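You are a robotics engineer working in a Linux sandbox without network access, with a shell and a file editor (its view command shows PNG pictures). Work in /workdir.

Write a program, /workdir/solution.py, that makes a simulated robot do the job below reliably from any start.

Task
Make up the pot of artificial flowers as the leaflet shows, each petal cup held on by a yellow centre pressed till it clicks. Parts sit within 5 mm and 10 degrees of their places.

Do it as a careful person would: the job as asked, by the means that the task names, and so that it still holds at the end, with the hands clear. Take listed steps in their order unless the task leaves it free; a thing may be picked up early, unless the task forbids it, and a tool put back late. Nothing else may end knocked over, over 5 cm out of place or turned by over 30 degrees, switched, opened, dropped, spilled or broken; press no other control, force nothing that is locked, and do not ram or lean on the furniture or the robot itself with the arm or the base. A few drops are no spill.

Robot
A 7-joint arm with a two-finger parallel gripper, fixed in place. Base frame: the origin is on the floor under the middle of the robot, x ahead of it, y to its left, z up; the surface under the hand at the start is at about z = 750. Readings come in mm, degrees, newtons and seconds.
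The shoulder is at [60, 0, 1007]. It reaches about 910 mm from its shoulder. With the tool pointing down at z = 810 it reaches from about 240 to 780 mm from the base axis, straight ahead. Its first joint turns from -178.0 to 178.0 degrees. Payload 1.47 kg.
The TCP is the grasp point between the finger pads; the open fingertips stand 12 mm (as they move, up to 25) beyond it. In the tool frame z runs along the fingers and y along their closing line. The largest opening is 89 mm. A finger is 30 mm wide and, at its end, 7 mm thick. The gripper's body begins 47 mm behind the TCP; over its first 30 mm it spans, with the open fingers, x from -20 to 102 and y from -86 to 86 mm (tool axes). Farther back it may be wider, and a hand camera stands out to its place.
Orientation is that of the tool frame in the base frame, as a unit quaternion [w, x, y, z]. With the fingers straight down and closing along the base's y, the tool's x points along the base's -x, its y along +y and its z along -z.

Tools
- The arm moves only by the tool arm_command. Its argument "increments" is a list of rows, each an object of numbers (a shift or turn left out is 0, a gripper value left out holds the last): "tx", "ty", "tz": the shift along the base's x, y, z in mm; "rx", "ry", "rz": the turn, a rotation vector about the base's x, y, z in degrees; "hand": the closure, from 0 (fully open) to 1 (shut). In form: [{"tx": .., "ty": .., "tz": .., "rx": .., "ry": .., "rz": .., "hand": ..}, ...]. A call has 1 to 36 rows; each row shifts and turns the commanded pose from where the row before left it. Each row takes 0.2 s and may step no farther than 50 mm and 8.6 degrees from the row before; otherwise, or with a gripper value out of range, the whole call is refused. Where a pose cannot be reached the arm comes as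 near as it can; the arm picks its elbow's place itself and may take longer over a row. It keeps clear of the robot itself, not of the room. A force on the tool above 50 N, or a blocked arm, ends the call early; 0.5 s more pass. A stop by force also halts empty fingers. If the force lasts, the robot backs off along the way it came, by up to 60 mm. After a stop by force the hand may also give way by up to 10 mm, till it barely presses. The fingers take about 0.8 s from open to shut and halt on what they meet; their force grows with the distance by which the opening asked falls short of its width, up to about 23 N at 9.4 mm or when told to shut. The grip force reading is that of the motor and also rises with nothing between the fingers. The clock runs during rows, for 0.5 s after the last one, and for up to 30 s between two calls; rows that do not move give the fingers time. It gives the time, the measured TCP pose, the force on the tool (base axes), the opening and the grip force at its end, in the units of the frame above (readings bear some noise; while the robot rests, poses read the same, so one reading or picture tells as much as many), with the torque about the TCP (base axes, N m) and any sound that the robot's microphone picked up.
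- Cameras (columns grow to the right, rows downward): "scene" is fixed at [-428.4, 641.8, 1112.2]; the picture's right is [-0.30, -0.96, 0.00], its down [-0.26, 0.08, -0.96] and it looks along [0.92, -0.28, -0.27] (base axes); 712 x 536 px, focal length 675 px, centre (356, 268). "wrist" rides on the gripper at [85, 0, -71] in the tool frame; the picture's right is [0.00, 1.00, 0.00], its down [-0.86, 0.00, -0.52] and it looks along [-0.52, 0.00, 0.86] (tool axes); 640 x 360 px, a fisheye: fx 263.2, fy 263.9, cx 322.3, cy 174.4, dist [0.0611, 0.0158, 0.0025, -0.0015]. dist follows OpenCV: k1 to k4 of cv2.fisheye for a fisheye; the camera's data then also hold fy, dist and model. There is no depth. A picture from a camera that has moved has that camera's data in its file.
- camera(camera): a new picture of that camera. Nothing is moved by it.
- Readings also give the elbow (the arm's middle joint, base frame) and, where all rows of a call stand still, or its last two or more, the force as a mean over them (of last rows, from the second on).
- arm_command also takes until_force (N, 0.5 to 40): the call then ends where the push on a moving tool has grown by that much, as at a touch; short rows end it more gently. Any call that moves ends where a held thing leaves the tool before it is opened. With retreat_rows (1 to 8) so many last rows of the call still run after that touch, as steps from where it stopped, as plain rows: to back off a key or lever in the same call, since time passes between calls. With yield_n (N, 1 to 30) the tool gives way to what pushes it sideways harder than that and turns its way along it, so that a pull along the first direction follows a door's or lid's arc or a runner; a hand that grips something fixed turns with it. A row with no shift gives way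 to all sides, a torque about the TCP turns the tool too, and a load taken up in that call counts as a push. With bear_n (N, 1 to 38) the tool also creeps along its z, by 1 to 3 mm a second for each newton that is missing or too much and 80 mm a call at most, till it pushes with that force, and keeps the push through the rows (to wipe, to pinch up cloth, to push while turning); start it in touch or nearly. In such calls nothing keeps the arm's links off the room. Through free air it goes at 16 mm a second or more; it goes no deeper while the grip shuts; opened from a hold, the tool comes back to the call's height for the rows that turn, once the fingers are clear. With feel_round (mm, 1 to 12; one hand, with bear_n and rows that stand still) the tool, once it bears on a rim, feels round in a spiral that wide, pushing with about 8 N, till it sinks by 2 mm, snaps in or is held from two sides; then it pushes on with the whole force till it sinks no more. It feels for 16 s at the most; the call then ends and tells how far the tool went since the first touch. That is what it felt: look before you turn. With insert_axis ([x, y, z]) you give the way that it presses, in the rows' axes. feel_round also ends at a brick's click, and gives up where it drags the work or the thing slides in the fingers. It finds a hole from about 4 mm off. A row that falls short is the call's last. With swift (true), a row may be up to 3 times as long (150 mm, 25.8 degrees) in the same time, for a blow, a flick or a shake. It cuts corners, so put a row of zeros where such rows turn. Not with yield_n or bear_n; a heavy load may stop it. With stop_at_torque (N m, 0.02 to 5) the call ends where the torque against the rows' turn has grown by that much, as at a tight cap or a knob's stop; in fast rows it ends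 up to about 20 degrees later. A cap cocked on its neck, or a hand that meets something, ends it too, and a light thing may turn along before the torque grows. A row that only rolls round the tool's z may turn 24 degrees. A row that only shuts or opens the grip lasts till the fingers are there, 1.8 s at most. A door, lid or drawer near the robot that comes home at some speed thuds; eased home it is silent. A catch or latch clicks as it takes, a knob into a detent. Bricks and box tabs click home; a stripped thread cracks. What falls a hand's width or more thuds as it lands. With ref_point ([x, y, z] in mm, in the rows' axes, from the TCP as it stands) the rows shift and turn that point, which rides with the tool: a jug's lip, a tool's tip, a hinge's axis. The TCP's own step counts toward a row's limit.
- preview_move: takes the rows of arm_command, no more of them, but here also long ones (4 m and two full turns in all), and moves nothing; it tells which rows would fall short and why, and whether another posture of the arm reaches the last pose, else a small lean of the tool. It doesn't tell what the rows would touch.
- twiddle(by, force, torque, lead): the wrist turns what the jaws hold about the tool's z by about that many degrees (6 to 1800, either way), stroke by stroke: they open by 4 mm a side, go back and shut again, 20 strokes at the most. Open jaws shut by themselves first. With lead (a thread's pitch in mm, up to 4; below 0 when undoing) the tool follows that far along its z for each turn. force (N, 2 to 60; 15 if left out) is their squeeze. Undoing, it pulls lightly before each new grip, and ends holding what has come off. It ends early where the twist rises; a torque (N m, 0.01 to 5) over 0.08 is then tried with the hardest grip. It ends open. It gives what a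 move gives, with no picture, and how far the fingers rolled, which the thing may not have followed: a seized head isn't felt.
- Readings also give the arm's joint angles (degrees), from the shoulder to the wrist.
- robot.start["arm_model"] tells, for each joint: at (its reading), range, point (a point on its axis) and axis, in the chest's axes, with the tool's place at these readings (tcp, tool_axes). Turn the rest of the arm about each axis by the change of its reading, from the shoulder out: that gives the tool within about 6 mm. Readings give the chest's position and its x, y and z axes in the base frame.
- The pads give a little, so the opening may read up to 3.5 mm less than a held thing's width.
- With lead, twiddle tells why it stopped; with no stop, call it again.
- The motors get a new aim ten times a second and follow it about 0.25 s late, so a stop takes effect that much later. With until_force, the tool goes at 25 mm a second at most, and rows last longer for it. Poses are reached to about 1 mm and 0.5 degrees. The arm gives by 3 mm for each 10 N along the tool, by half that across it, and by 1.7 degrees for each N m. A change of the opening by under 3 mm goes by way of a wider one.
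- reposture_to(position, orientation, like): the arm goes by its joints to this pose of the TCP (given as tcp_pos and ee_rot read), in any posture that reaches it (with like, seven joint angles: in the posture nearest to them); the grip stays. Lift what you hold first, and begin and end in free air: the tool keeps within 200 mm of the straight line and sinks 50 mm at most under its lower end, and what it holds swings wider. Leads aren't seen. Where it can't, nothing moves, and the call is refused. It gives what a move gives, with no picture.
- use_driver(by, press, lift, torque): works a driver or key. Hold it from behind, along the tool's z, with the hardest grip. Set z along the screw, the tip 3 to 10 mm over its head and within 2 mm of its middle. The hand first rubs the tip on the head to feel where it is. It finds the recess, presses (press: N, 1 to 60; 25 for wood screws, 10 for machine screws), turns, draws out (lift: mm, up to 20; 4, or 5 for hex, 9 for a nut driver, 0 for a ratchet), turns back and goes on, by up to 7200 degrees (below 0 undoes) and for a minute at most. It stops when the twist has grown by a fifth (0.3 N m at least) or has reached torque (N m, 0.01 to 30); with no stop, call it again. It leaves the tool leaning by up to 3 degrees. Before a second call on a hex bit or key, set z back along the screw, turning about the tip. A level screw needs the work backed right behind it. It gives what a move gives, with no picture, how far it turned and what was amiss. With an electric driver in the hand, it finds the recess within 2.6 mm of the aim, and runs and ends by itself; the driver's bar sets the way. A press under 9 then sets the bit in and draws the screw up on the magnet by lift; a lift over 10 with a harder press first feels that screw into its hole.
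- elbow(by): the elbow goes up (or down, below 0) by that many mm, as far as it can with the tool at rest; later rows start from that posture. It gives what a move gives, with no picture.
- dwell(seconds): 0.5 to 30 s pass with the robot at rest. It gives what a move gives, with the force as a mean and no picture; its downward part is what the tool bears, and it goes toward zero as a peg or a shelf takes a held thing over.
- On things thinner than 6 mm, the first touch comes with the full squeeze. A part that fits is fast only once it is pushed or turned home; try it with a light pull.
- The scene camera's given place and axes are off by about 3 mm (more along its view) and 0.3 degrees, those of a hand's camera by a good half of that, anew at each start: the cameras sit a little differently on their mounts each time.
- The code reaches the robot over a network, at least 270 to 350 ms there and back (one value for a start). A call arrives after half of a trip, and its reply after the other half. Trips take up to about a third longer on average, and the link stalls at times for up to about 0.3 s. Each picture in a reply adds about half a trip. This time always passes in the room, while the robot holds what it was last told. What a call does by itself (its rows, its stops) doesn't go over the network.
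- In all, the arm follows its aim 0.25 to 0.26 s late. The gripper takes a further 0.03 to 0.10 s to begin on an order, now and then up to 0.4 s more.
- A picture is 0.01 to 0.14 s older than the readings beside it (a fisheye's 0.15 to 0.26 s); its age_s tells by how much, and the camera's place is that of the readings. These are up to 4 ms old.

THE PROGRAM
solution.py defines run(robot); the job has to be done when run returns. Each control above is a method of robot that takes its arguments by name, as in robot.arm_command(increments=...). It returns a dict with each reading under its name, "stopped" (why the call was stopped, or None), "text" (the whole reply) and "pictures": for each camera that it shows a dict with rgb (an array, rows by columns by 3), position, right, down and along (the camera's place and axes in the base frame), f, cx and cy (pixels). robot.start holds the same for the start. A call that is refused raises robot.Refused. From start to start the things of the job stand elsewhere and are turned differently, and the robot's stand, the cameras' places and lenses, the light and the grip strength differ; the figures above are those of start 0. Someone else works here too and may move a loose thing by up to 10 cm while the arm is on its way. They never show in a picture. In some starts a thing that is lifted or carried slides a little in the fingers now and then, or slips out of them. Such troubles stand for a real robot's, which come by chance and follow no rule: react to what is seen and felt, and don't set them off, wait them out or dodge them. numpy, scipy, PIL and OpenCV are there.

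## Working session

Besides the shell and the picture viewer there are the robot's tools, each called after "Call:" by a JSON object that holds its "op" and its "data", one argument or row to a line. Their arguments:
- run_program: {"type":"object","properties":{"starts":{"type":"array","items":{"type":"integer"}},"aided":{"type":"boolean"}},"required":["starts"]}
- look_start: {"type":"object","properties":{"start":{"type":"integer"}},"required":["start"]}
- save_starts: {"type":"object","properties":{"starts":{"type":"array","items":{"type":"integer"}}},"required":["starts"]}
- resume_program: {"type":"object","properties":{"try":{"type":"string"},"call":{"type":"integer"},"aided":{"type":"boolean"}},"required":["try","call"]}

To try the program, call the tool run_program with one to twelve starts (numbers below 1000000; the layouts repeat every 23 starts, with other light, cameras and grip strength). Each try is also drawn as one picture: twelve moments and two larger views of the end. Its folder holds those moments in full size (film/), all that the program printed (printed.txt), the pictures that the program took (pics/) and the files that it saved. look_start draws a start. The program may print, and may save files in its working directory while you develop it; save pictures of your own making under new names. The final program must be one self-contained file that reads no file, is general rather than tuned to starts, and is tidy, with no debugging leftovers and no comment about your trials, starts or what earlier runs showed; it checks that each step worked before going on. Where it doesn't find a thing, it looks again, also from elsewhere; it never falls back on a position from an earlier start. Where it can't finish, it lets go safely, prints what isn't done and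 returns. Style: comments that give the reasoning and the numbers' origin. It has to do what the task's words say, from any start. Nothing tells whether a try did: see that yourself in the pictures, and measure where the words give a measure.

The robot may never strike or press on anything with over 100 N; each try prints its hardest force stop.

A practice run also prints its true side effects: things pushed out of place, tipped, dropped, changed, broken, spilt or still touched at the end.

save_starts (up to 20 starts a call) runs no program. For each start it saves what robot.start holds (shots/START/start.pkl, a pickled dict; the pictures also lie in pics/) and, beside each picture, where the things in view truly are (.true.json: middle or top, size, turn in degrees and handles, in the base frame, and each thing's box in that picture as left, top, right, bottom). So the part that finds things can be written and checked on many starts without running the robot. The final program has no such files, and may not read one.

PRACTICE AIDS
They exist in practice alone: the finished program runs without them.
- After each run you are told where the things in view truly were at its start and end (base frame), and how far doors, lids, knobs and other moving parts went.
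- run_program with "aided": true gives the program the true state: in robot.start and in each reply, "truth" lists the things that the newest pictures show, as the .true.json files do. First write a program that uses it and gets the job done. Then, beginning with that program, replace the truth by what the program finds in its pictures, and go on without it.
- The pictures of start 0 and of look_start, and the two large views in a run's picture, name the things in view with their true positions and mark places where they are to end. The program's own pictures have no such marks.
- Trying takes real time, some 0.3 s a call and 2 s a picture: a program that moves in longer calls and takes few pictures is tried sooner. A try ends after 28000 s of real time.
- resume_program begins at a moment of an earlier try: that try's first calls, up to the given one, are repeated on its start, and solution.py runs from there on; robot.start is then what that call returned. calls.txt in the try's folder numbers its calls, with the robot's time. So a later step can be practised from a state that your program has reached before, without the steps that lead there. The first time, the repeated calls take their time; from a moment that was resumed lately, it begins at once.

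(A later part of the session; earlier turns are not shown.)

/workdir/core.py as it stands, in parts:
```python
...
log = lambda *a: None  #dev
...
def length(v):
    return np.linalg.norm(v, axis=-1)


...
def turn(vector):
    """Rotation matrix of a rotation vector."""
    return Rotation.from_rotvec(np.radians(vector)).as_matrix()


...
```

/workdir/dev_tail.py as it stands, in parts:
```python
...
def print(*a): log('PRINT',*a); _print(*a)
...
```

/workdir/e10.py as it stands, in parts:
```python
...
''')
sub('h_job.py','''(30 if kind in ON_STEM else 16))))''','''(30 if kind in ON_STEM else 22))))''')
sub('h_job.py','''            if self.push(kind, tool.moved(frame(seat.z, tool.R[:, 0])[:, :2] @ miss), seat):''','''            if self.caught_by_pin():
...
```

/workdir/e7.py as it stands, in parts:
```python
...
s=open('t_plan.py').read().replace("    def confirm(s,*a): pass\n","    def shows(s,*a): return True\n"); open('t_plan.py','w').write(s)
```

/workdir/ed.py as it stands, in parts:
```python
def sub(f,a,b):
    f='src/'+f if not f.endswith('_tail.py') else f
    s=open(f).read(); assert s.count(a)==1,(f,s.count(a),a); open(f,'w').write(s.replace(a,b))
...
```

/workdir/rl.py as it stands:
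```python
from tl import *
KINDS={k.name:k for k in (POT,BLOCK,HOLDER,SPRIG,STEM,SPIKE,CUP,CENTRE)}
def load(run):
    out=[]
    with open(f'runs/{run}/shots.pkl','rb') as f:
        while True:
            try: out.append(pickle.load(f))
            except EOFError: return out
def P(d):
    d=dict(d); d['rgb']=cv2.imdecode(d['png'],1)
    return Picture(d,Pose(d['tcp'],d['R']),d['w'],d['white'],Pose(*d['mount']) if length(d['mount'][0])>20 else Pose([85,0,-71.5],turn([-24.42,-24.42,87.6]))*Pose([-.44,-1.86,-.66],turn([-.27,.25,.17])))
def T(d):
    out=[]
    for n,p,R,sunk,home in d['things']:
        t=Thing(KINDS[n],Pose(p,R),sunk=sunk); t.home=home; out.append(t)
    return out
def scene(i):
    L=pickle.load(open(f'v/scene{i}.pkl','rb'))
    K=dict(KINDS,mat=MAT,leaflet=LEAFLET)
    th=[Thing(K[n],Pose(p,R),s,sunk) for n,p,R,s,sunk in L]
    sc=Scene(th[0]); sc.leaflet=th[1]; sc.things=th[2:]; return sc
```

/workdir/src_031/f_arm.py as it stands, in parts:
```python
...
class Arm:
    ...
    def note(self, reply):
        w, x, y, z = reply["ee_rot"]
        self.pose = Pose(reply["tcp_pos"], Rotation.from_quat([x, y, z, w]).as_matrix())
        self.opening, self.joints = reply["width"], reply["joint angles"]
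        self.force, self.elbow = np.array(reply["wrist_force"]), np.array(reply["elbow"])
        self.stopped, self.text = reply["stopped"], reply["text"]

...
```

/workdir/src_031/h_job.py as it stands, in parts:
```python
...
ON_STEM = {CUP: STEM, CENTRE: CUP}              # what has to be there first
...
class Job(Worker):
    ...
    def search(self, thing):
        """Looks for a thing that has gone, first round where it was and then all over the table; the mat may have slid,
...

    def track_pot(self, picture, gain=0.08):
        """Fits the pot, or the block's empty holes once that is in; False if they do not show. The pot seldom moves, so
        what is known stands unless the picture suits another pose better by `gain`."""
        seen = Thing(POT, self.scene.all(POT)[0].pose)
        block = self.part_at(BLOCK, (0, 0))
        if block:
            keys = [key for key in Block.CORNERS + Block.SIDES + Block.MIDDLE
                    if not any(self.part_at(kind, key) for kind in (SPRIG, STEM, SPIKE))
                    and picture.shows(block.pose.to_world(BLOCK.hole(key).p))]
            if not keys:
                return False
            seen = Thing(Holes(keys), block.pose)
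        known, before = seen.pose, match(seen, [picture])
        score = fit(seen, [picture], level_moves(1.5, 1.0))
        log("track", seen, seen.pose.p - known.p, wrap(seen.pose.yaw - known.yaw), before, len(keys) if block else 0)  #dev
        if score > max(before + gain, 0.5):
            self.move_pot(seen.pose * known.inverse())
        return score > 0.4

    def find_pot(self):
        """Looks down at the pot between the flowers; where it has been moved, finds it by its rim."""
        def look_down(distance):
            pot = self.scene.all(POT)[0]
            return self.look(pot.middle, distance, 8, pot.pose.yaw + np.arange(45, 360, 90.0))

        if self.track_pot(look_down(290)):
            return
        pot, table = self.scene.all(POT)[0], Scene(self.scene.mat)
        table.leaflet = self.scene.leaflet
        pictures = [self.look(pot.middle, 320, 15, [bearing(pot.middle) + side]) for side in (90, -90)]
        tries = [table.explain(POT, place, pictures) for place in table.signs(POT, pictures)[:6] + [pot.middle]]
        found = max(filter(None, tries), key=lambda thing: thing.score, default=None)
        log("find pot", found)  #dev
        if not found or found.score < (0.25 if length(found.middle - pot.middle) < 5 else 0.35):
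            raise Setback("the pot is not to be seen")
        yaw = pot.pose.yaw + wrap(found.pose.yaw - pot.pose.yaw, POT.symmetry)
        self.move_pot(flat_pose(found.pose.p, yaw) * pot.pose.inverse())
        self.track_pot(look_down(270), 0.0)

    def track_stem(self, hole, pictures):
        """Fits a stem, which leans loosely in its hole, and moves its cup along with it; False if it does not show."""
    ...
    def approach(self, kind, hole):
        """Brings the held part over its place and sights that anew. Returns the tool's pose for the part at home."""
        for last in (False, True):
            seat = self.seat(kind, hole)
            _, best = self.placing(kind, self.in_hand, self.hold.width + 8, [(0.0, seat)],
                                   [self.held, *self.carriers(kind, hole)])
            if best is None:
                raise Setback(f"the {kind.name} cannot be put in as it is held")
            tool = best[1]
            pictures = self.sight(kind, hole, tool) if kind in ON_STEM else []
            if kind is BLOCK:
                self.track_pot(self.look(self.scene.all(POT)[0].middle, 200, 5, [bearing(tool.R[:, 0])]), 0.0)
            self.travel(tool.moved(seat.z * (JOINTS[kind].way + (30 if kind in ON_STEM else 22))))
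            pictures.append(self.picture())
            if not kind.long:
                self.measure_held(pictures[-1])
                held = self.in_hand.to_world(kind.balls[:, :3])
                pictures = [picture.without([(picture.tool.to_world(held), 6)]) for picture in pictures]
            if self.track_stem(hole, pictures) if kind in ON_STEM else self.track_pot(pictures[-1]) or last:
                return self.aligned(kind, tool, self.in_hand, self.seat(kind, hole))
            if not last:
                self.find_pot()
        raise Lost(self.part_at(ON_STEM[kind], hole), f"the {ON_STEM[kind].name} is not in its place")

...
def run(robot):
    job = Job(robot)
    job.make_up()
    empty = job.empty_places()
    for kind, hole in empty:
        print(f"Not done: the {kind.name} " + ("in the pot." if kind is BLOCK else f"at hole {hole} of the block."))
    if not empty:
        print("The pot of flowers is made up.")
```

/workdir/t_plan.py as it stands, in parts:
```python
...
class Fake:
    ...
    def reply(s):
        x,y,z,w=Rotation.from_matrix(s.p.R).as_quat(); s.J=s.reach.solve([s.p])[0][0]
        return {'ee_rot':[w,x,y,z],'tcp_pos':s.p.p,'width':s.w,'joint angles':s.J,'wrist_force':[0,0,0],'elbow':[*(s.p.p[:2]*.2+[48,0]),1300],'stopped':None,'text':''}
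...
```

```bash
cd /workdir; cat src/f_arm.py; grep -n "c59[0-9] \|c60[0-9] \|c6[1-4][0-9] " runs/032_start8/log.txt | grep -v "stops so far: 1, the hardest at 50 N)" | cut -c1-200 | head -50; sed -n '590,600p' runs/032_start8/calls.txt | cut -c1-250
```

```text
# ---------------------------------------------------------------------------------------------------------- the arm

class Setback(Exception):
    """A step went wrong in a way that a new look and another try may mend."""


class Lost(Setback):
    """A thing is not where it was taken to be."""

    def __init__(self, thing, why):
        super().__init__(why)
        self.thing = thing


class Missing(Setback):
    """A thing is nowhere to be seen, so that another try is of no use."""


class Reach:
    """Inverse kinematics for the plain posture (elbow up, third joint at 0), to tell how well a pose can be reached."""

    def __init__(self, start):
        model = start["arm_model"]
        chest = Pose(start["chest position"], np.array(start["chest axes"]).T)
        self.at = np.array(model["at"], float)
        self.points, self.axes = chest.to_world(model["point"]), unit(model["axis"]) @ chest.R.T
        self.tool = chest * Pose(model["tcp"], frame(model["tool_axes"][2], np.array(model["tool_axes"][0])))

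    def forward(self, joints):
        """The tool's places and axes for rows of joint angles, and the Jacobians (turns weighted as at 300 mm)."""
        shift, turned = np.zeros((len(joints), 3)), np.tile(np.eye(3), (len(joints), 1, 1))
        points, axes = [], []
        for point, axis, change in zip(self.points, self.axes, (joints - self.at).T):
            points.append(shift + turned @ point)
            axes.append(turned @ axis)
            turned = turned @ turn(change[:, None] * axis)
            shift = points[-1] - turned @ point
        places = shift + turned @ self.tool.p
        columns = [np.c_[np.cross(axis, places - point), 300 * axis] for point, axis in zip(points, axes)]
        return places, turned @ self.tool.R, np.stack(columns, -1)

    def solve(self, poses):
        """Joint angles for the poses, and a cost: 0 in comfort, rising near a joint's end, a straight elbow or a
        straight wrist, and infinite out of reach."""
        places, axes = np.array([pose.p for pose in poses]), np.array([pose.R for pose in poses])
        wrists = places - WRIST_LENGTH * axes[..., 2] - self.points[0]
        joints = np.tile([0.0, 0, 0, 105, 0, 70, 0], (len(poses), 1))
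        joints[:, 0] = bearing(wrists)
        joints[:, 6] = wrap(joints[:, 0] - twist(axes))
        for _ in range(22):
            at, turned, jacobian = self.forward(joints)
            error = np.c_[places - at, 300 * np.radians(turn_vector(axes @ np.swapaxes(turned, 1, 2)))]
            jacobian[..., 2] = 0
            lifted = np.linalg.solve(jacobian @ np.swapaxes(jacobian, 1, 2) + 100 * np.eye(6), error[..., None])
            step = np.degrees(np.swapaxes(jacobian, 1, 2) @ lifted)[..., 0]
            joints += step / np.maximum(np.abs(step).max(1, keepdims=True) / 25, 1)
            if length(error).max() < 0.5:
                break
        joints = wrap(joints)
        strain = np.max([ramp(joints[:, 3], 45, 18), ramp(joints[:, 3], 168, 180.5), ramp(joints[:, 5], 28, 10),
                         ramp(joints[:, 5], 145, 168), ramp(np.abs(joints[:, 4]), 95, 140),
                         ramp(np.abs(joints[:, 6]), 150, 170), ramp(np.abs(joints[:, 1]), 85, 110)], 0)
        return joints, np.where((length(error) < 1) & (strain < 1), 4 * strain ** 2, np.inf)

    def sweep(self, start, end, step, turn_step, eased=True):
        """Poses on the way between two sets of joint angles, the start left out. Joints that turn evenly stay within
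        their ranges, so all of the way is in reach."""
        places, axes, _ = self.forward(np.linspace(start, end, 11))
        turned = length(turn_vector(axes[1:] @ np.swapaxes(axes[:-1], 1, 2)))
        rows = 10 * max(length(np.diff(places, axis=0)).max() / step, turned.max() / turn_step)
        return list(map(Pose, *self.forward(start + (end - start) * shares(rows, eased)[:, None])[:2]))


def twist(axes):
    """The bearing that the tool's x has once the tool is swung to point straight down."""
    return np.degrees(np.arctan2(axes[..., 1, 0] + axes[..., 0, 1], axes[..., 0, 0] - axes[..., 1, 1]))


def tool_axes(lean, yaw):
    """Tool axes from straight down with x at that bearing, then swung by the level rotation vector `lean`."""
    return turn(lean) @ frame(-UP, heading(yaw))


def shares(rows, eased):
    """How much of a way is done after each row. Easing in and out keeps the lagging arm on the way."""
    count = int(rows * (np.pi / 2 if eased else 1) + 0.999) or 1
    even = np.arange(1, count + 1) / count
    return (1 - cos(180 * even)) / 2 if eased else even


def leg(start, goal, step, turn_step, eased=True):
    """Poses on the straight way from start to goal, the start left out."""
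    change = turn_vector(goal.R @ start.R.T)
    return [Pose(start.p + (goal.p - start.p) * share, turn(change * share) @ start.R)
            for share in shares(max(length(goal.p - start.p) / step, length(change) / turn_step), eased)]


class Arm:
    """Moves and readings. `aim` is the commanded pose, from which the rows count; `pose` is the measured one."""

    def __init__(self, robot):
        self.robot = robot
        self.reach = Reach(robot.start)
        self.holding = False
        self.wary = False               # the room or the held part is not as known, so that every move goes by feel
        self.note(robot.start)
        self.aim = self.pose

    def note(self, reply):
        w, x, y, z = reply["ee_rot"]
        self.pose = Pose(reply["tcp_pos"], Rotation.from_quat([x, y, z, w]).as_matrix())
        self.opening, self.joints = reply["width"], reply["joint angles"]
        self.force, self.elbow = np.array(reply["wrist_force"]), np.array(reply["elbow"])
        self.stopped, self.text = reply["stopped"], reply["text"]

    def call(self, control, **arguments):
        try:
            self.note(getattr(self.robot, control)(**arguments))
        except self.robot.Refused as why:
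            raise Setback(f"the robot refused a move ({why})")

    def follow(self, poses, until_force=None):
        """Commands the poses in turn. False if the robot stopped early."""
        limit = {"until_force": until_force or 6} if until_force or self.wary else {}
        for first in range(0, len(poses), 36):
            start, some = self.aim, poses[first:first + 36]
            changes = [np.r_[b.p - a.p, turn_vector(b.R @ a.R.T)] for a, b in zip([start] + some, some)]
            rows = [dict(zip(("tx", "ty", "tz", "rx", "ry", "rz"), map(float, change))) for change in changes]
            self.call("arm_command", increments=rows, **limit)
            self.aim = some[-1]
            if self.stopped:
                # After a touch the commanded pose stays on its line, where the tool has got to.
                way = unit(self.aim.p - start.p)
                on_line = Pose(start.p + way * (way @ (self.pose.p - start.p)), self.aim.R)
                self.aim = on_line if until_force else self.pose
            self.check_hold()
            if self.stopped:
                self.wary = self.wary or not until_force
                return False
        return True

    def check_hold(self):
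        """The thinnest thing to hold is a 4 mm pin, and the pads give by up to 3.5 mm on it."""
        if self.holding and self.opening < 1.5:
            self.holding = False
            raise Setback("it slipped out of the fingers")

    def straight(self, goal, step=12.0):
        """A short move through free air."""
        if not self.follow(leg(self.aim, goal, step, 5.0)):
            raise Setback(f"the arm was stopped: {self.stopped}")

    def feel(self, goal, step, force):
        """A straight move that ends at a touch, by `step` mm a row (0.2 s). True if nothing was touched."""
        return self.follow(leg(self.aim, goal, step, 2.0, eased=False), until_force=force)

    def settle(self, goal, point, free, tolerance):
        """Nudges until a point (tool frame) is where the goal pose has it, but for an error along `free`. The joints
        stick and slip, so each nudge lands anew within about 1 mm, while the reading is good to 0.1 mm."""
        for _ in range(12):
            error = goal.to_world(point) - self.pose.to_world(point)
            if length(error - free * (free @ error)) < tolerance and length(error) < 1.5:
                break
            self.aim = self.aim.moved(-0.6 * error)
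            self.follow([goal])
            tolerance += 0.03

    def grip(self, opening):
        closure = float(np.clip(1 - opening / FULL_OPENING, 0, 1))
        self.call("arm_command", increments=[{"hand": closure}])

    def raise_elbow(self):
        """The elbow drifts sideways from move to move. It is brought up again before it gets near things, or twists the
        upper arm so far that the first joint runs to its end."""
        shoulder = self.reach.points[1]
        line = self.pose.along(-WRIST_LENGTH) - shoulder
        if angle(np.cross(line, self.elbow - shoulder), np.cross(line, UP)) > 30 or abs(self.joints[2]) > 45:
            self.call("elbow", by=150)

    def swing_to(self, goal):
        """Goes by the joints into the plain posture. The path is not known, so both ends have to be high."""
        joints, _ = self.reach.solve([goal])
        x, y, z, w = map(float, Rotation.from_matrix(goal.R).as_quat())
        self.call("reposture_to", position=goal.p.tolist(), orientation=[w, x, y, z], like=joints[0].tolist())
        self.aim = self.pose if self.stopped else goal
        self.check_hold()


class Room:
    """The free space round the known things, to check poses of the hand and of what it holds."""
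    FAR = 20.0

    def __init__(self, scene, without=()):
        self.scene = scene
        balls = [np.array([[0, 0, 0, 0.0]])] + [thing.balls() for thing in scene.things if thing not in without]
        if scene.leaflet:
            # The face is checked as a plane; its rim could reach in between the corners of the hand's boxes.
            share = np.linspace(0, 1, 50)[:, None]
            top, side = leaning(LEAFLET_LEAN, 0) * LEAFLET_SLOPE, heading(90) * LEAFLET_HALF
            rim = np.r_[top * share + side, top * share - side, top + side * (2 * share - 1)]
            balls.append(np.c_[scene.leaflet.pose.to_world(rim), np.full(len(rim), 4.0)])
        self.balls = np.concatenate(balls)
        self.tree = cKDTree(self.balls[:, :3])

    def flat_gap(self, points, radii=0.0):
        """The gap to the table, the mat and the leaflet. The ground's height is known best, so it counts 4 mm more."""
        ground = np.where(self.scene.beyond_mat(points) < 4, MAT_Z, TABLE_Z)
        gaps = points[:, 2] - ground + 4
        if self.scene.leaflet:
            gaps = np.minimum(gaps, self.scene.before_leaflet(points) - 3)
        return (gaps - radii).min()

    def hand_gap(self, tool, opening):
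        boxes = hand_boxes(opening)
        local = tool.to_local(self.balls[:, :3])
        local[:, 1] = np.abs(local[:, 1])
        near = ((local > boxes[:, 0].min(0) - self.FAR) & (local < boxes[:, 1].max(0) + self.FAR)).all(1)
        beyond = np.maximum(boxes[:, 0] - local[near, None], local[near, None] - boxes[:, 1])
        gaps = length(np.maximum(beyond, 0)) + np.minimum(beyond.max(-1), 0) - self.balls[near, 3:]
        return min(gaps.min(initial=self.FAR), self.flat_gap(tool.to_world(box_corners(boxes).reshape(-1, 3))))

    def part_gap(self, kind, pose):
        points, radii = pose.to_world(kind.balls[:, :3]), kind.balls[:, 3]
        distances, which = self.tree.query(points)
        return min((distances - radii - self.balls[which, 3]).min(), self.flat_gap(points, radii), self.FAR)
225:c591 p155 grasp (150 45 -12 4 14) width 14.90 force [0.0 -0.6 -0.6] err [0.5 -0.5 -0.0]
226:c594 p156 held <spike [158.3 339.6 787.9] t88.2 b-152 s0.80> foot [1.5 -2.0 -0.6] turn 0.89 (0.80 0.82) shows 0.77
227:c595 p156    >> (out of reach, approached as far as the arm can: row 4 (row 4: the arm would meet the robot's body; short by 33.0 mm and 0.0 degrees))
228:c596 p156    >> (stops so far: 1, the hardest at 50 N stopped in row 9: the force on the tool passed its limit at 50 N (the readings are from after the stop); the commanded pose is now the measure
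229:c596 p156 travel: reposture True [297.1 449.6 1014.6] [80.3 355.3 779.2] (58.30 6.60 45.70 153.40 -79.80 46.10 146.80)
235:c603 p158 track <holes [313.0 433.9 819.0] t0.0 b48 s0.99> [-0.5 0.9 0.0] -0.10 0.98 1
239:c608 p159    >> (stops so far: 1, the hardest at 50 N stopped in row 7: the force on the tool changed by as much as was asked; the commanded pose now lies on the row's line, as far along as the to
240:c608 p159 push bud spike foot [0.5 0.5 23.6] force [0.3 -0.7 0.3] True ()
243:c611 p160 held <spike [316.9 330.1 929.6] t4.5 b137 s0.84> foot [8.0 2.0 -7.7] turn 4.28 (0.73 0.84) shows 0.88
246:c615 p162 track <holes [313.5 431.9 819.0] t0.0 b49 s0.99> [-0.1 -1.1 0.0] 0.05 0.97 1
249:c619 p163    >> (stops so far: 1, the hardest at 50 N stopped in row 5: the force on the tool changed by as much as was asked; the commanded pose now lies on the row's line, as far along as the to
250:c619 p163 push bud spike foot [-0.9 0.2 24.7] force [-0.6 -0.0 0.4] True ()
254:c624 p165 track <holes [313.5 431.6 819.0] t0.0 b48 s1.00> [0.0 -1.3 0.0] -0.06 0.96 1
259:c630 p166    >> (stops so far: 1, the hardest at 50 N stopped in row 5: the force on the tool changed by as much as was asked; the commanded pose now lies on the row's line, as far along as the to
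260:c630 p166 push bud spike foot [2.7 -0.7 25.0] force [-1.1 1.3 0.8] True ()
265:c636 p168 track <holes [313.6 431.6 819.0] t0.0 b49 s1.00> [0.1 -1.3 0.0] -0.01 0.95 1
270:c642 p169    >> (stops so far: 1, the hardest at 50 N stopped in row 5: the force on the tool changed by as much as was asked; the commanded pose now lies on the row's line, as far along as the to
271:c642 p169 push bud spike foot [-2.2 0.4 25.0] force [-1.0 0.4 0.2] True ()
274:c645 p170 held <spike [196.0 451.1 934.3] t20.2 b-44 s0.79> foot [-40.8 0.4 34.4] turn 20.37 (0.42 0.79) shows 0.76
276:c647 p171 track <holes [311.6 431.9 819.0] t0.0 b48 s0.02> [-1.9 -1.0 0.0] -0.05 0.01 1
278:c649 p172 track <holes [313.9 432.7 819.0] t0.0 b49 s1.00> [0.4 -0.2 0.0] 0.02 0.99 1
590 1426.4 s arm_command
591 1427.8 s arm_command
592 1430.2 s arm_command
593 1431.7 s arm_command
594 1432.0 s camera
595 1434.7 s arm_command
596 1437.1 s arm_command
597 1441.9 s arm_command
598 1455.4 s arm_command
599 1457.8 s reposture_to
600 1484.7 s arm_command
```

```bash
cd /workdir; cat dev_tail.py | head -90; grep -h "out of reach" runs/0{28,29,30,31,32}*/log.txt | sed 's/^c[0-9]* p[0-9]* *>> //' | sed 's/[0-9.]\+/N/g' | cut -c1-200 | sort | uniq -c | sort -rn | head -12; grep -c "travel: reposture" runs/03*/log.txt | grep -v ":0"
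```

```text
# ---- dev only
import pickle,time,traceback,os
_L=open('log.txt','w'); _N=[0]; _META=[]; _J=[None]
def _f(x):
    if isinstance(x,Thing): return '<%s %s t%.1f b%.0f s%.2f>'%(x.kind.name.split()[-1],_f(x.pose.along(x.kind.height/2)),x.tilt,bearing(x.pose.z) if x.kind.round else x.pose.yaw,x.score)
    if isinstance(x,(float,np.floating)): return '%.2f'%x
    if isinstance(x,np.ndarray): return '['+' '.join('%.1f'%v if x.size<4 else '%.2f'%v for v in x.ravel())+']'
    if isinstance(x,(list,tuple)): return '('+' '.join(map(_f,x))+')'
    return str(x)
def log(*a): _L.write('c%d p%d '%(_N[0],len(_META)-1)+' '.join(map(_f,a))+'\n'); _L.flush()
_print=print
def print(*a): log('PRINT',*a); _print(*a)
class _R:
    def __init__(s,r): s.r=r; s.start=r.start; s.Refused=r.Refused; s.truth=None
    def drop(s,k):
        j=_J[0]; rows=k['increments']
        if 'truth' not in s.start or not j or not j.arm.holding or 'until_force' in k or len(rows)<8: return None
        if 'todo' not in s.__dict__:
            s.rng=np.random.default_rng(int(s.start['pictures']['wrist']['rgb'].sum())); s.todo=list(_DROP)
        if j.held.kind.name not in s.todo or length(np.sum([[r['tx'],r['ty']] for r in rows],0))<60: return None
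        s.todo.remove(j.held.kind.name); cut=int(len(rows)*s.rng.uniform(.15,.7))
        rows=rows[:cut+2]; rows[cut]['hand']=max(0,1-(j.arm.opening+12)/88.9)
        s.r.arm_command(increments=rows); o=dict(s.r.arm_command(increments=[{'hand':1.0}])); _N[0]+=2
        log('INJECT',j.held.kind.name,cut,np.array(o['tcp_pos']),o['width']); o['stopped']='the held thing left the tool'; return o
    def __getattr__(s,n):
        def f(**k):
            o=s.drop(k) if n=='arm_command' else None
            if o: return o
            if _N[0]>1000 and 'truth' in s.start: raise SystemExit('drill too long')
            o=getattr(s.r,n)(**k); _N[0]+=1
            if n=='camera': s.truth=o.get('truth'); s.last=o['pictures'][k['camera']]
            ex=[l for l in o['text'].split('\n') if l and not l.startswith(('clock','tcp_pos','ee_rot','wrist_force','moment','width','grasp_force','joint','elbow','chest','mean force'))] if n!='camera' else []
            if ex and not ('until_force' in k and len(ex)==1 and o['stopped'] and 'left' not in ex[0]): log('   >>',ex)
            return o
        return f
_DROP=[]
_grasp=Worker.grasp
def _drilled(s,thing,tool,hold):
    if False:
        if not hasattr(s,'drills'):
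            s.rng=np.random.default_rng(int(s.robot.start['pictures']['wrist']['rgb'].sum())+1)
            s.drills=[None]*int(s.rng.integers(2))+[0,s.rng.choice([-40,-60,30])]
        d=s.drills.pop(0) if s.drills else None
        if d is not None:
            slant=hold.name[1] if d==0 else d
            h=Hold(s.rng.uniform(127.5,132) if d==0 else 122,4.5,slant,0 if d==0 else -10*np.sign(d),12 if d==0 else 4,14,0,4)
            best=s.picking(thing,[h])[1]
            if best:
                _grasp(s,thing,*best[1:]); log('INJECT pin',d,h.height,s.arm.opening)
                s.hold,s.in_hand=hold,hold.pose
                return
    return _grasp(s,thing,tool,hold)
Worker.grasp=_drilled
_fill=Job.fill
def _fill2(s,kind,hole):
    # drill: a blocked part makes a standing neighbour go first
    done=s.__dict__.setdefault('ways',[])
    if 'truth' in s.robot.start and kind in (SPRIG,CUP) and kind not in done and hole==dict(STEPS)[kind][3]:
        done.append(kind); thing=s.need(kind)[0]
        other=min(s.scene.loose(STEM if kind is SPRIG else SPIKE),key=lambda t:length(t.middle-thing.middle))
        thing=Thing(kind,Pose(other.middle-UP*(190+kind.middle))); real=s.picking; log('INJECT make way',other)
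        s.picking=lambda t,c,a=lambda h:0.0,without=None:((0.0 if without is other else np.inf),None) if t is thing else real(t,c,a,without)
        try: s.make_way(thing)
        finally: del s.picking
    return _fill(s,kind,hole)
Job.fill=_fill2
_pic=Worker.picture
def _picture(s):
    _J[0]=s
    p=_pic(s); d={k:v for k,v in s.robot.last.items() if k!='rgb'}
    d.update(joints=s.arm.joints,elbow=s.arm.elbow,held=s.held.kind.name if s.held else None,ih=(s.in_hand.p,s.in_hand.R,s.hold.height) if s.held else None,call=_N[0],tcp=p.tool.p,R=p.tool.R,w=s.arm.opening,white=s.white,mount=(s.mount.p,s.mount.R),truth=s.robot.truth,png=cv2.imencode('.png',p.rgb)[1],
        things=[(t.kind.name,)+((lambda q:(q.p,q.R))(p.tool*s.in_hand if t is s.held else t.pose))+(t.sunk,t.home) for t in (s.scene.things if s.scene else [])])
    _META.append(1)
    with open('shots.pkl','ab') as f: pickle.dump(d,f)
    return p
Worker.picture=_picture
_run=run
def run(robot):
    t0=time.time()
    try: _run(_R(robot))
    except Exception: log(traceback.format_exc()); raise
    finally: log('END cpu %.0f real %.0f'%(time.process_time(),time.time()-t0))
    398 (out of reach, approached as far as the arm can: row N)
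     19 (out of reach, approached as far as the arm can: row N (row N: the arm is stretched; short by N mm and N degrees) stops so far: N, the hardest at N N)
      8 (out of reach, approached as far as the arm can: row N (row N: the arm would meet the robot's body; short by N mm and N degrees))
      8 (out of reach, approached as far as the arm can: row N (row N: joint N, N at its end (N is at the shoulder); short by N mm and N degrees))
      7 (out of reach, approached as far as the arm can: row N (row N: the arm is stretched; short by N mm and N degrees))
      3 (out of reach, approached as far as the arm can: row N stops so far: N, the hardest at N N)
      2 (out of reach, approached as far as the arm can: row N (row N: joint N at its end (N is at the shoulder); short by N mm and N degrees))
runs/030_start128/log.txt:1
runs/030_start133/log.txt:1
runs/030_start134/log.txt:2
runs/031_start146/log.txt:1
runs/032_start8/log.txt:2
```

```bash
cd /workdir; sed -n 218,232p runs/032_start8/log.txt | cut -c1-330; ls runs/032_start8 | head; grep -n "robot's body" runs/0*/log.txt | cut -c1-220 | tail -30
```

```text
c576 p151 push flower centre foot [-0.4 -0.5 0.6] force [0.9 -0.8 -1.1] True (heard: snap)
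c580 p152 check <centre [355.1 400.1 931.4] t18.6 b-37 s0.72> [1.2 -0.3 -0.4]
c580 p152 == bud spike (0 0)
c584 p153    >> (out of reach, approached as far as the arm can: row 1)
c586 p154 inspect <spike [182.4 363.9 763.6] t87.8 b-153 s0.94> moved [-0.2 0.1 -0.5] scores (0.95 0.94)
c586 p154 fetch <spike [182.4 363.9 763.6] t87.8 b-153 s0.94> cost 3.15 0.00 (3.32)
c589 p155 pregrasp <spike [182.4 363.9 763.6] t87.8 b-153 s0.94> scores (0.95 0.94 0.90)
c591 p155 grasp (150 45 -12 4 14) width 14.90 force [0.0 -0.6 -0.6] err [0.5 -0.5 -0.0]
c594 p156 held <spike [158.3 339.6 787.9] t88.2 b-152 s0.80> foot [1.5 -2.0 -0.6] turn 0.89 (0.80 0.82) shows 0.77
c595 p156    >> (out of reach, approached as far as the arm can: row 4 (row 4: the arm would meet the robot's body; short by 33.0 mm and 0.0 degrees))
c596 p156    >> (stops so far: 1, the hardest at 50 N stopped in row 9: the force on the tool passed its limit at 50 N (the readings are from after the stop); the commanded pose is now the measured one)
c596 p156 travel: reposture True [297.1 449.6 1014.6] [80.3 355.3 779.2] (58.30 6.60 45.70 153.40 -79.80 46.10 146.80)
c597 p156    >> (stops so far: 1, the hardest at 50 N)
c598 p156    >> (stops so far: 1, the hardest at 50 N)
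c599 p156    >> (stops so far: 1, the hardest at 50 N)
calls.txt
film
film.png
log.txt
pics
printed.txt
shots.pkl
solution.py
runs/024_start14/log.txt:252:c694 p231    >> (out of reach, approached as far as the arm can: row 7 (row 7: the arm would meet the robot's body; short by 14.0 mm and 1.0 degrees))
runs/024_start14/log.txt:254:c695 p231    >> (out of reach, approached as far as the arm can: row 3 (row 3: the arm would meet the robot's body; short by 18.0 mm and 0.0 degrees))
runs/024_start14/log.txt:255:c696 p231    >> (out of reach, approached as far as the arm can: row 1 (row 1: the arm would meet the robot's body; short by 14.0 mm and 0.0 degrees))
runs/024_start14/log.txt:259:c698 p231    >> (out of reach, approached as far as the arm can: row 3 (row 3: the arm would meet the robot's body; short by 23.0 mm and 2.0 degrees))
runs/024_start14/log.txt:261:c699 p231    >> (out of reach, approached as far as the arm can: row 3 (row 3: the arm would meet the robot's body; short by 4.0 mm and 0.0 degrees))
runs/024_start14/log.txt:262:c700 p231    >> (out of reach, approached as far as the arm can: row 2 (row 2: the arm would meet the robot's body; short by 31.0 mm and 0.0 degrees))
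runs/024_start14/log.txt:266:c702 p231    >> (out of reach, approached as far as the arm can: row 3 (row 3: the arm would meet the robot's body; short by 26.0 mm and 1.0 degrees))
runs/024_start14/log.txt:284:c768 p255    >> (out of reach, approached as far as the arm can: row 4 (row 4: the arm would meet the robot's body; short by 7.0 mm and 1.0 degrees))
runs/026_start19/log.txt:90:c260 p77    >> (out of reach, approached as far as the arm can: row 7 (row 7: the arm would meet the robot's body; short by 12.0 mm and 0.0 degrees))
runs/026_start19/log.txt:92:c264 p77    >> (out of reach, approached as far as the arm can: row 10 (row 10: the arm would meet the robot's body; short by 9.0 mm and 5.0 degrees))
runs/026_start19/log.txt:494:c1371 p382    >> (out of reach, approached as far as the arm can: row 7 (row 7: the arm would meet the robot's body; short by 12.0 mm and 0.0 degrees))
runs/026_start19/log.txt:496:c1375 p382    >> (out of reach, approached as far as the arm can: row 9 (row 9: the arm would meet the robot's body; short by 5.0 mm and 3.0 degrees))
runs/027_start14/log.txt:206:c520 p157    >> (out of reach, approached as far as the arm can: row 6 (row 6: the arm would meet the robot's body; short by 10.0 mm and 0.0 degrees))
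runs/027_start14/log.txt:217:c559 p172    >> (out of reach, approached as far as the arm can: row 7 (row 7: the arm would meet the robot's body; short by 12.0 mm and 1.0 degrees))
runs/027_start14/log.txt:227:c599 p188    >> (out of reach, approached as far as the arm can: row 8 (row 8: the arm would meet the robot's body; short by 7.0 mm and 1.0 degrees))
runs/027_start14/log.txt:233:c622 p196    >> (out of reach, approached as far as the arm can: row 8 (row 8: the arm would meet the robot's body; short by 4.0 mm and 0.0 degrees))
runs/027_start14/log.txt:235:c626 p197    >> (out of reach, approached as far as the arm can: row 5 (row 5: the arm would meet the robot's body; short by 17.0 mm and 0.0 degrees))
runs/027_start2/log.txt:202:c545 p153    >> (out of reach, approached as far as the arm can: row 5 (row 5: the arm would meet the robot's body; short by 24.0 mm and 2.0 degrees))
runs/027_start2/log.txt:285:c760 p213    >> (out of reach, approached as far as the arm can: row 5 (row 5: the arm would meet the robot's body; short by 21.0 mm and 1.0 degrees))
runs/027_start2/log.txt:292:c782 p221    >> (out of reach, approached as far as the arm can: row 5 (row 5: the arm would meet the robot's body; short by 25.0 mm and 3.0 degrees))
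runs/027_start2/log.txt:305:c840 p245    >> (out of reach, approached as far as the arm can: row 6 (row 6: the arm would meet the robot's body; short by 9.0 mm and 1.0 degrees))
runs/027_start3/log.txt:235:c641 p164    >> (out of reach, approached as far as the arm can: row 6 (row 6: the arm would meet the robot's body; short by 24.0 mm and 0.0 degrees))
runs/029_start0/log.txt:91:c248 p73    >> (out of reach, approached as far as the arm can: row 15 (row 15: the arm would meet the robot's body; short by 18.0 mm and 6.0 degrees))
runs/029_start0/log.txt:93:c252 p73    >> (out of reach, approached as far as the arm can: row 11 (row 11: the arm would meet the robot's body; short by 15.0 mm and 7.0 degrees))
runs/029_start1/log.txt:125:c334 p101    >> (out of reach, approached as far as the arm can: row 6 (row 6: the arm would meet the robot's body; short by 6.0 mm and 2.0 degrees))
runs/029_start1/log.txt:233:c628 p192    >> (out of reach, approached as far as the arm can: row 1 (row 1: the arm would meet the robot's body; short by 6.0 mm and 1.0 degrees))
runs/029_start5/log.txt:90:c240 p69    >> (out of reach, approached as far as the arm can: row 15 (row 15: the arm would meet the robot's body; short by 14.0 mm and 6.0 degrees))
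runs/029_start5/log.txt:92:c244 p69    >> (out of reach, approached as far as the arm can: row 11 (row 11: the arm would meet the robot's body; short by 9.0 mm and 3.0 degrees))
runs/030_start133/log.txt:55:c148 p46    >> (out of reach, approached as far as the arm can: row 19 (row 19: the arm would meet the robot's body; short by 5.0 mm and 3.0 degrees))
runs/032_start8/log.txt:227:c595 p156    >> (out of reach, approached as far as the arm can: row 4 (row 4: the arm would meet the robot's body; short by 33.0 mm and 0.0 degrees))
```

```bash
cd /workdir; sed -n 272,340p runs/032_start8/log.txt | grep -v "stops so far: 1, the hardest at 50 N)$" | sed 's/stops so far: 1, the hardest at 50 N//' | cut -c1-230 | head -40; grep -h "refused" runs/032_start8/log.txt | cut -c1-300 | head -3; grep -h "heard" runs/03*/log.txt | grep -o "heard: [a-z, ]*" | sort | uniq -c; grep END runs/032*/log.txt
python - <<'E'
import re,glob,collections
C=collections.Counter()
for d in glob.glob('runs/03[01]*'):
    try: calls={int(l.split()[0]):l.split()[-1] for l in open(d+'/calls.txt') if l[:1].isdigit()}
    except Exception: continue
    for l in open(d+'/log.txt'):
        if 'out of reach' in l: C[calls.get(int(l.split()[0][1:])), 'short by' in l]+=1
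print(C)
E
```

```text
c645 p170 held <spike [196.0 451.1 934.3] t20.2 b-44 s0.79> foot [-40.8 0.4 34.4] turn 20.37 (0.42 0.79) shows 0.76
c647 p171 track <holes [311.6 431.9 819.0] t0.0 b48 s0.02> [-1.9 -1.0 0.0] -0.05 0.01 1
c649 p172 track <holes [313.9 432.7 819.0] t0.0 b49 s1.00> [0.4 -0.2 0.0] 0.02 0.99 1
c651 p173 track <holes [314.3 431.7 819.0] t0.0 b49 s0.00> [0.8 -1.2 0.0] 0.04 -0.09 1
c652 p173    >> ( stopped in row 5: the force on the tool changed by as much as was asked; the commanded pose now lies on the row's line, as far along as the tool got)
c652 p173 push bud spike foot [2.2 1.6 35.5] force [0.6 -0.7 0.2] True ()
c655 p174 track <holes [316.1 437.0 819.0] t0.0 b49 s0.10> [2.5 4.0 0.0] 0.60 -0.10 1
c657 p175 track <holes [314.0 433.4 819.0] t0.0 b49 s1.00> [0.5 0.4 0.0] -0.03 0.99 1
c659 p176 track <holes [307.6 440.3 819.0] t0.0 b50 s0.75> [-5.9 7.4 0.0] 1.22 -0.11 1
c660 p176    >> ( stopped in row 6: the force on the tool changed by as much as was asked; the commanded pose now lies on the row's line, as far along as the tool got)
c660 p176 push bud spike foot [2.3 -3.2 34.8] force [0.5 0.6 -1.9] True ()
c663 p177 track <holes [314.5 441.0 819.0] t0.0 b50 s0.18> [6.9 0.7 0.0] 0.04 -0.11 1
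c665 p178 track <holes [309.9 443.5 819.0] t0.0 b50 s0.01> [2.3 3.1 0.0] 0.16 -0.12 1
c669 p180 find pot <pot [314.3 433.7 791.0] t0.0 b49 s0.34>
c669 p180 PRINT Setback: the pot is not to be seen.
c671 p180 PRINT Setback: the robot refused a move (it found no way there; nothing moved).
c679 p180    >> ( stopped in row 2: the force on the tool changed by as much as was asked; the commanded pose now lies on the row's line, as far along as the tool got)
c679 p180 put down bud spike [320.4 366.1 761.5] 88.00 at [-0.2 0.3 8.0] True
c686 p182 inspect <spike [382.2 325.0 763.8] t88.0 b-37 s0.91> moved [-8.5 8.3 -0.6] scores (0.90 0.92)
c686 p182 == bud spike (0 0)
c690 p184 inspect <spike [382.1 325.0 763.6] t87.8 b-37 s0.93> moved [-0.1 0.1 -0.1] scores (0.93 0.94)
c690 p184 fetch <spike [382.1 325.0 763.6] t87.8 b-37 s0.93> cost 4.67 0.00 (4.65)
c694 p185 pregrasp <spike [382.1 325.0 763.6] t87.8 b-37 s0.93> scores (0.93 0.94 0.90)
c697 p185 grasp (150 38 -12 4 14) width 14.70 force [-0.5 0.1 0.4] err [0.0 0.1 0.2]
c700 p186 held <spike [397.2 300.0 783.1] t87.9 b-37 s0.78> foot [0.5 -1.8 0.3] turn 0.57 (0.78 0.79) shows 0.71
c703 p187 track <holes [307.8 434.3 819.0] t0.0 b50 s0.23> [0.2 -6.0 0.0] 0.28 -0.05 1
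c706 p188 track <holes [308.0 443.1 819.0] t0.0 b50 s-0.09> [0.4 2.8 0.0] 0.23 -0.08 1
c671 p180 PRINT Setback: the robot refused a move (it found no way there; nothing moved).
c712 p190 PRINT Setback: the robot refused a move (it found no way there; nothing moved).
c792 p210 PRINT Setback: the robot refused a move (it found no way there; nothing moved).
      1 heard: pop stops so far
    112 heard: snap
      1 heard: snap hardest press of base, trunk or arm so far
    111 heard: snap stopped in row 
      1 heard: thud stopped in row 
      1 heard: thud stops so far
runs/032_start13/log.txt:c586 p158 END cpu 86 real 1886
runs/032_start21/log.txt:c622 p158 END cpu 80 real 1803
runs/032_start8/log.txt:c1001 p264 END cpu 212 real 6688
runs/032_start9/log.txt:c602 p159 END cpu 134 real 1862
Counter({('elbow', False): 175, ('arm_command', True): 6})
```

```bash
cd /workdir; cp -r src src_032; grep -h "find pot" runs/0{28,29,30,31,32}*/log.txt | sed 's/.*find pot//' | awk '{print $NF}' | sort | uniq -c | tr '\n' ' '; echo
python - <<'E'
import re,glob
import numpy as np
big=[]
for f in glob.glob('runs/03[012]*/log.txt'):
    for l in open(f):
        m=re.search(r'track <holes .* s([-0-9.]+)> \[([-0-9. ]+)\] ([-0-9.]+) ([-0-9.]+) (\d)',l)
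        if m and float(m[1])>0.5:
            d=np.hypot(*map(float,m[2].split()[:2]))
            if d>3: big.append((f[5:17],round(d,1),m[1],m[4],m[5]))
print(big)
E
python - <<'E'
from ed import *
sub('f_arm.py','''        """Commands the poses in turn. False if the robot stopped early."""''','''        """Commands the poses in turn, as far as the arm reaches them. False if the robot was stopped."""''')
sub('f_arm.py','''                self.wary = self.wary or not until_force
                return False
        return True
''','''                self.wary = self.wary or not until_force
                return False
            if "short by" in self.text:
                # A row that falls short is its call's last, so further rows would start from the wrong place.
                self.aim = self.pose
                break
        return True
''')
sub('f_arm.py','''        self.note(robot.start)
''','''        self.popped = False             # a centre has been heard to come off its pin
        self.note(robot.start)
''')
sub('f_arm.py','''        self.stopped, self.text = reply["stopped"], reply["text"]
''','''        self.stopped, self.text = reply["stopped"], reply["text"]
        self.popped = self.popped or "heard: pop" in self.text
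''')
sub('h_job.py','''    def track_pot(self, picture, gain=0.08):
        """Fits the pot, or the block's empty holes once that is in; False if they do not show. The pot seldom moves, so
        what is known stands unless the picture suits another pose better by `gain`."""''','''    def track_pot(self, picture, gain=0.08, within=np.inf):
        """Fits the pot, or the block's empty holes once that is in; False if they do not show `within` so many mm. The
        pot seldom moves, so what is known stands unless the picture suits another pose better by `gain`."""''')
sub('h_job.py','''        if score > max(before + gain, 0.5):
''','''        if length(seen.pose.p - known.p) > within:
            return False
        if score > max(before + gain, 0.5):
''')
sub('h_job.py','''            if self.track_stem(hole, pictures) if kind in ON_STEM else self.track_pot(pictures[-1]) or last:
''','''            # Past the held part, a dark gap among the leaves may pass for a hole: half a hole's width is the limit.
            if self.track_stem(hole, pictures) if kind in ON_STEM else self.track_pot(pictures[-1], within=4) or last:
''')
sub('h_job.py','''< 5 else 0.35):''','''< 5 else 0.3):''')
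sub('h_job.py','''    if not empty:
        print("The pot of flowers is made up.")''','''    if job.arm.popped:
        print("Not done: a centre has popped off its pin.")
    elif not empty:
        print("The pot of flowers is made up.")''')
E
diff -r src src_032 | head -70; python build.py; timeout 500 python t_plan.py 0 7 2>&1 | tail -8 | cut -c1-200
```

```text
      1 s0.32>       5 s0.33>       2 s0.34> 
[('031_start144', np.float64(3.3), '0.66', '0.34', '1'), ('031_start146', np.float64(3.4), '0.80', '0.15', '1'), ('030_start133', np.float64(4.7), '0.97', '-0.11', '1'), ('032_start8/l', np.float64(9.5), '0.75', '-0.11', '1'), ('030_start125', np.float64(5.2), '0.61', '-0.41', '1'), ('031_start139', np.float64(4.4), '0.90', '0.59', '1'), ('030_start129', np.float64(6.4), '0.51', '-0.30', '1'), ('030_start129', np.float64(5.5), '0.93', '-0.18', '1')]
diff -r src/f_arm.py src_032/f_arm.py
108d107
<         self.popped = False             # a centre has been heard to come off its pin
118d116
<         self.popped = self.popped or "heard: pop" in self.text
127c125
<         """Commands the poses in turn, as far as the arm reaches them. False if the robot was stopped."""
---
>         """Commands the poses in turn. False if the robot stopped early."""
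144,147d141
<             if "short by" in self.text:
<                 # A row that falls short is its call's last, so further rows would start from the wrong place.
<                 self.aim = self.pose
<                 break
diff -r src/h_job.py src_032/h_job.py
180,182c180,182
<     def track_pot(self, picture, gain=0.08, within=np.inf):
<         """Fits the pot, or the block's empty holes once that is in; False if they do not show `within` so many mm. The
<         pot seldom moves, so what is known stands unless the picture suits another pose better by `gain`."""
---
>     def track_pot(self, picture, gain=0.08):
>         """Fits the pot, or the block's empty holes once that is in; False if they do not show. The pot seldom moves, so
>         what is known stands unless the picture suits another pose better by `gain`."""
195,196d194
<         if length(seen.pose.p - known.p) > within:
<             return False
215c213
<         if not found or found.score < (0.25 if length(found.middle - pot.middle) < 5 else 0.3):
---
>         if not found or found.score < (0.25 if length(found.middle - pot.middle) < 5 else 0.35):
295,296c293
<             # Past the held part, a dark gap among the leaves may pass for a hole: half a hole's width is the limit.
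<             if self.track_stem(hole, pictures) if kind in ON_STEM else self.track_pot(pictures[-1], within=4) or last:
---
>             if self.track_stem(hole, pictures) if kind in ON_STEM else self.track_pot(pictures[-1]) or last:
437,439c434
<     if job.arm.popped:
<         print("Not done: a centre has popped off its pin.")
<     elif not empty:
---
>     if not empty:
2283 lines
    ~~~~~~~~~~~^^^^^^^^^^^^
  File "/workdir/core.py", line 2166, in insert
    tool, seat = self.approach(kind, hole), self.seat(kind, hole)
                 ~~~~~~~~~~~~~^^^^^^^^^^^^
  File "/workdir/core.py", line 2139, in approach
    if self.track_stem(hole, pictures) if kind in ON_STEM else self.track_pot(pictures[-1], within=4) or last:
                                                               ~~~~~~~~~~~~~~^^^^^^^^^^^^^^^^^^^^^^^^
TypeError: J.track_pot() got an unexpected keyword argument 'within'
```

```bash
cd /workdir; grep -n "def track_pot" t_*.py; sed -i 's/def track_pot(s,\([^)]*\))/def track_pot(s,\1,within=0)/' t_plan.py; grep -n "def track_pot" t_plan.py; for r in 030_start133 030_start125 031_start139 030_start129; do echo $r; grep "track\|push bud\|== bud" runs/$r/log.txt | tail -6 | cut -c1-130; done
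```

```text
t_plan.py:36:    def track_pot(s,*p): return True
36:    def track_pot(s,*p,within=0): return True
030_start133
c242 p71 track <holes [397.8 461.2 819.0] t0.0 b44 s0.97> [0.2 0.2 0.0] -0.13 0.97 4
c264 p77 track <holes [398.0 461.9 819.0] t0.0 b44 s0.99> [0.5 0.8 0.0] 0.10 0.95 3
c287 p83 track <holes [397.6 462.2 819.0] t0.0 b44 s0.98> [-0.0 1.1 0.0] -0.11 0.94 2
c584 p155 == bud spike (0 0)
c599 p160 track <holes [398.8 456.6 819.0] t0.0 b44 s0.97> [1.2 -4.5 0.0] -0.02 -0.11 1
c603 p160 push bud spike foot [1.1 0.0 0.6] force [0.2 -1.1 -0.4] True ()
030_start125
c199 p59 track <holes [384.5 507.1 819.0] t0.0 b22 s0.96> [0.2 -0.7 0.0] -0.01 0.97 4
c223 p65 track <holes [385.0 508.0 819.0] t0.0 b23 s1.00> [0.8 0.3 0.0] 0.14 0.98 3
c245 p71 track <holes [384.9 507.4 819.0] t0.0 b23 s0.98> [0.6 -0.4 0.0] 0.08 0.88 2
c483 p135 == bud spike (0 0)
c498 p140 track <holes [387.9 511.6 819.0] t0.0 b22 s0.61> [3.1 4.2 0.0] -0.07 -0.41 1
c500 p140 push bud spike foot [0.7 0.5 0.2] force [0.1 -0.2 -0.7] True ()
031_start139
c243 p69 track <holes [483.0 -18.0 819.0] t0.0 b28 s0.99> [0.2 -0.4 0.0] -0.13 0.99 4
c263 p75 track <holes [483.4 -17.9 819.0] t0.0 b28 s0.99> [0.6 -0.2 0.0] -0.18 0.96 3
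c287 p81 track <holes [483.4 -18.0 819.0] t0.0 b28 s1.00> [0.6 -0.3 0.0] -0.04 0.97 2
c528 p142 == bud spike (0 0)
c544 p147 track <holes [483.3 -18.1 819.0] t0.0 b28 s1.00> [0.5 -0.4 0.0] -0.06 0.99 1
c547 p147 push bud spike foot [0.8 -0.3 0.3] force [0.4 0.5 -0.1] True ()
030_start129
c234 p72 track <holes [562.8 -75.6 819.0] t0.0 b58 s0.98> [-0.2 -0.3 0.0] -0.32 0.97 2
c458 p138 == bud spike (0 0)
c474 p143 track <holes [557.0 -77.6 819.0] t0.0 b58 s0.51> [-6.0 -2.3 0.0] -0.16 -0.30 1
c477 p143 push bud spike foot [-0.1 -0.4 26.6] force [-0.3 0.4 -0.6] True ()
c482 p145 track <holes [562.2 -76.1 819.0] t0.0 b59 s0.93> [5.3 1.5 0.0] 0.75 -0.18 1
c484 p145 push bud spike foot [-0.8 -0.5 0.6] force [0.5 -1.0 -1.6] True ()
```

```bash
cd /workdir; python - <<'E'
from ed import *
sub('h_job.py','''may pass for a hole: half a hole's width is the limit.''','''may pass for a hole, so a hole's width is the limit.''')
sub('h_job.py','within=4)','within=8)')
E
python build.py; timeout 500 python t_plan.py 0 7 2>&1 | tail -6 | cut -c1-200; sed -i 's/if _N\[0\]>1000 and/if _N[0]>760 and/' dev_tail.py; python build.py dev
```

```text
2283 lines
0 cpu 33 robot 900 |blo 0.4 |spr 1.2 |spr 1.3 |spr 2.2 (96, 60, 9) |spr 9.2 SHIFT2.0/16 (96, 95, 10) ->t78 1.1 |ste 0.9 R14/6 |ste 0.7 |ste 0.9 (110, 15, 0) |ste 1.1 (110, 15, 0) |cup 3.4 (17, -10, 0)
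7 cpu 49 robot 1074 |blo 0.1 |spr 1.2 |spr inf SHIFT1.2/16 (36, -77, 11) ->t78 1.2 |spr inf SHIFT2.2/16 (26, -77, 10) ->t78 1.2 |spr inf SHIFT5.1/16 (26, 60, -10) ->t78 1.2 |ste 0.6 |ste 0.6 |ste 0.6 
2367 lines
```

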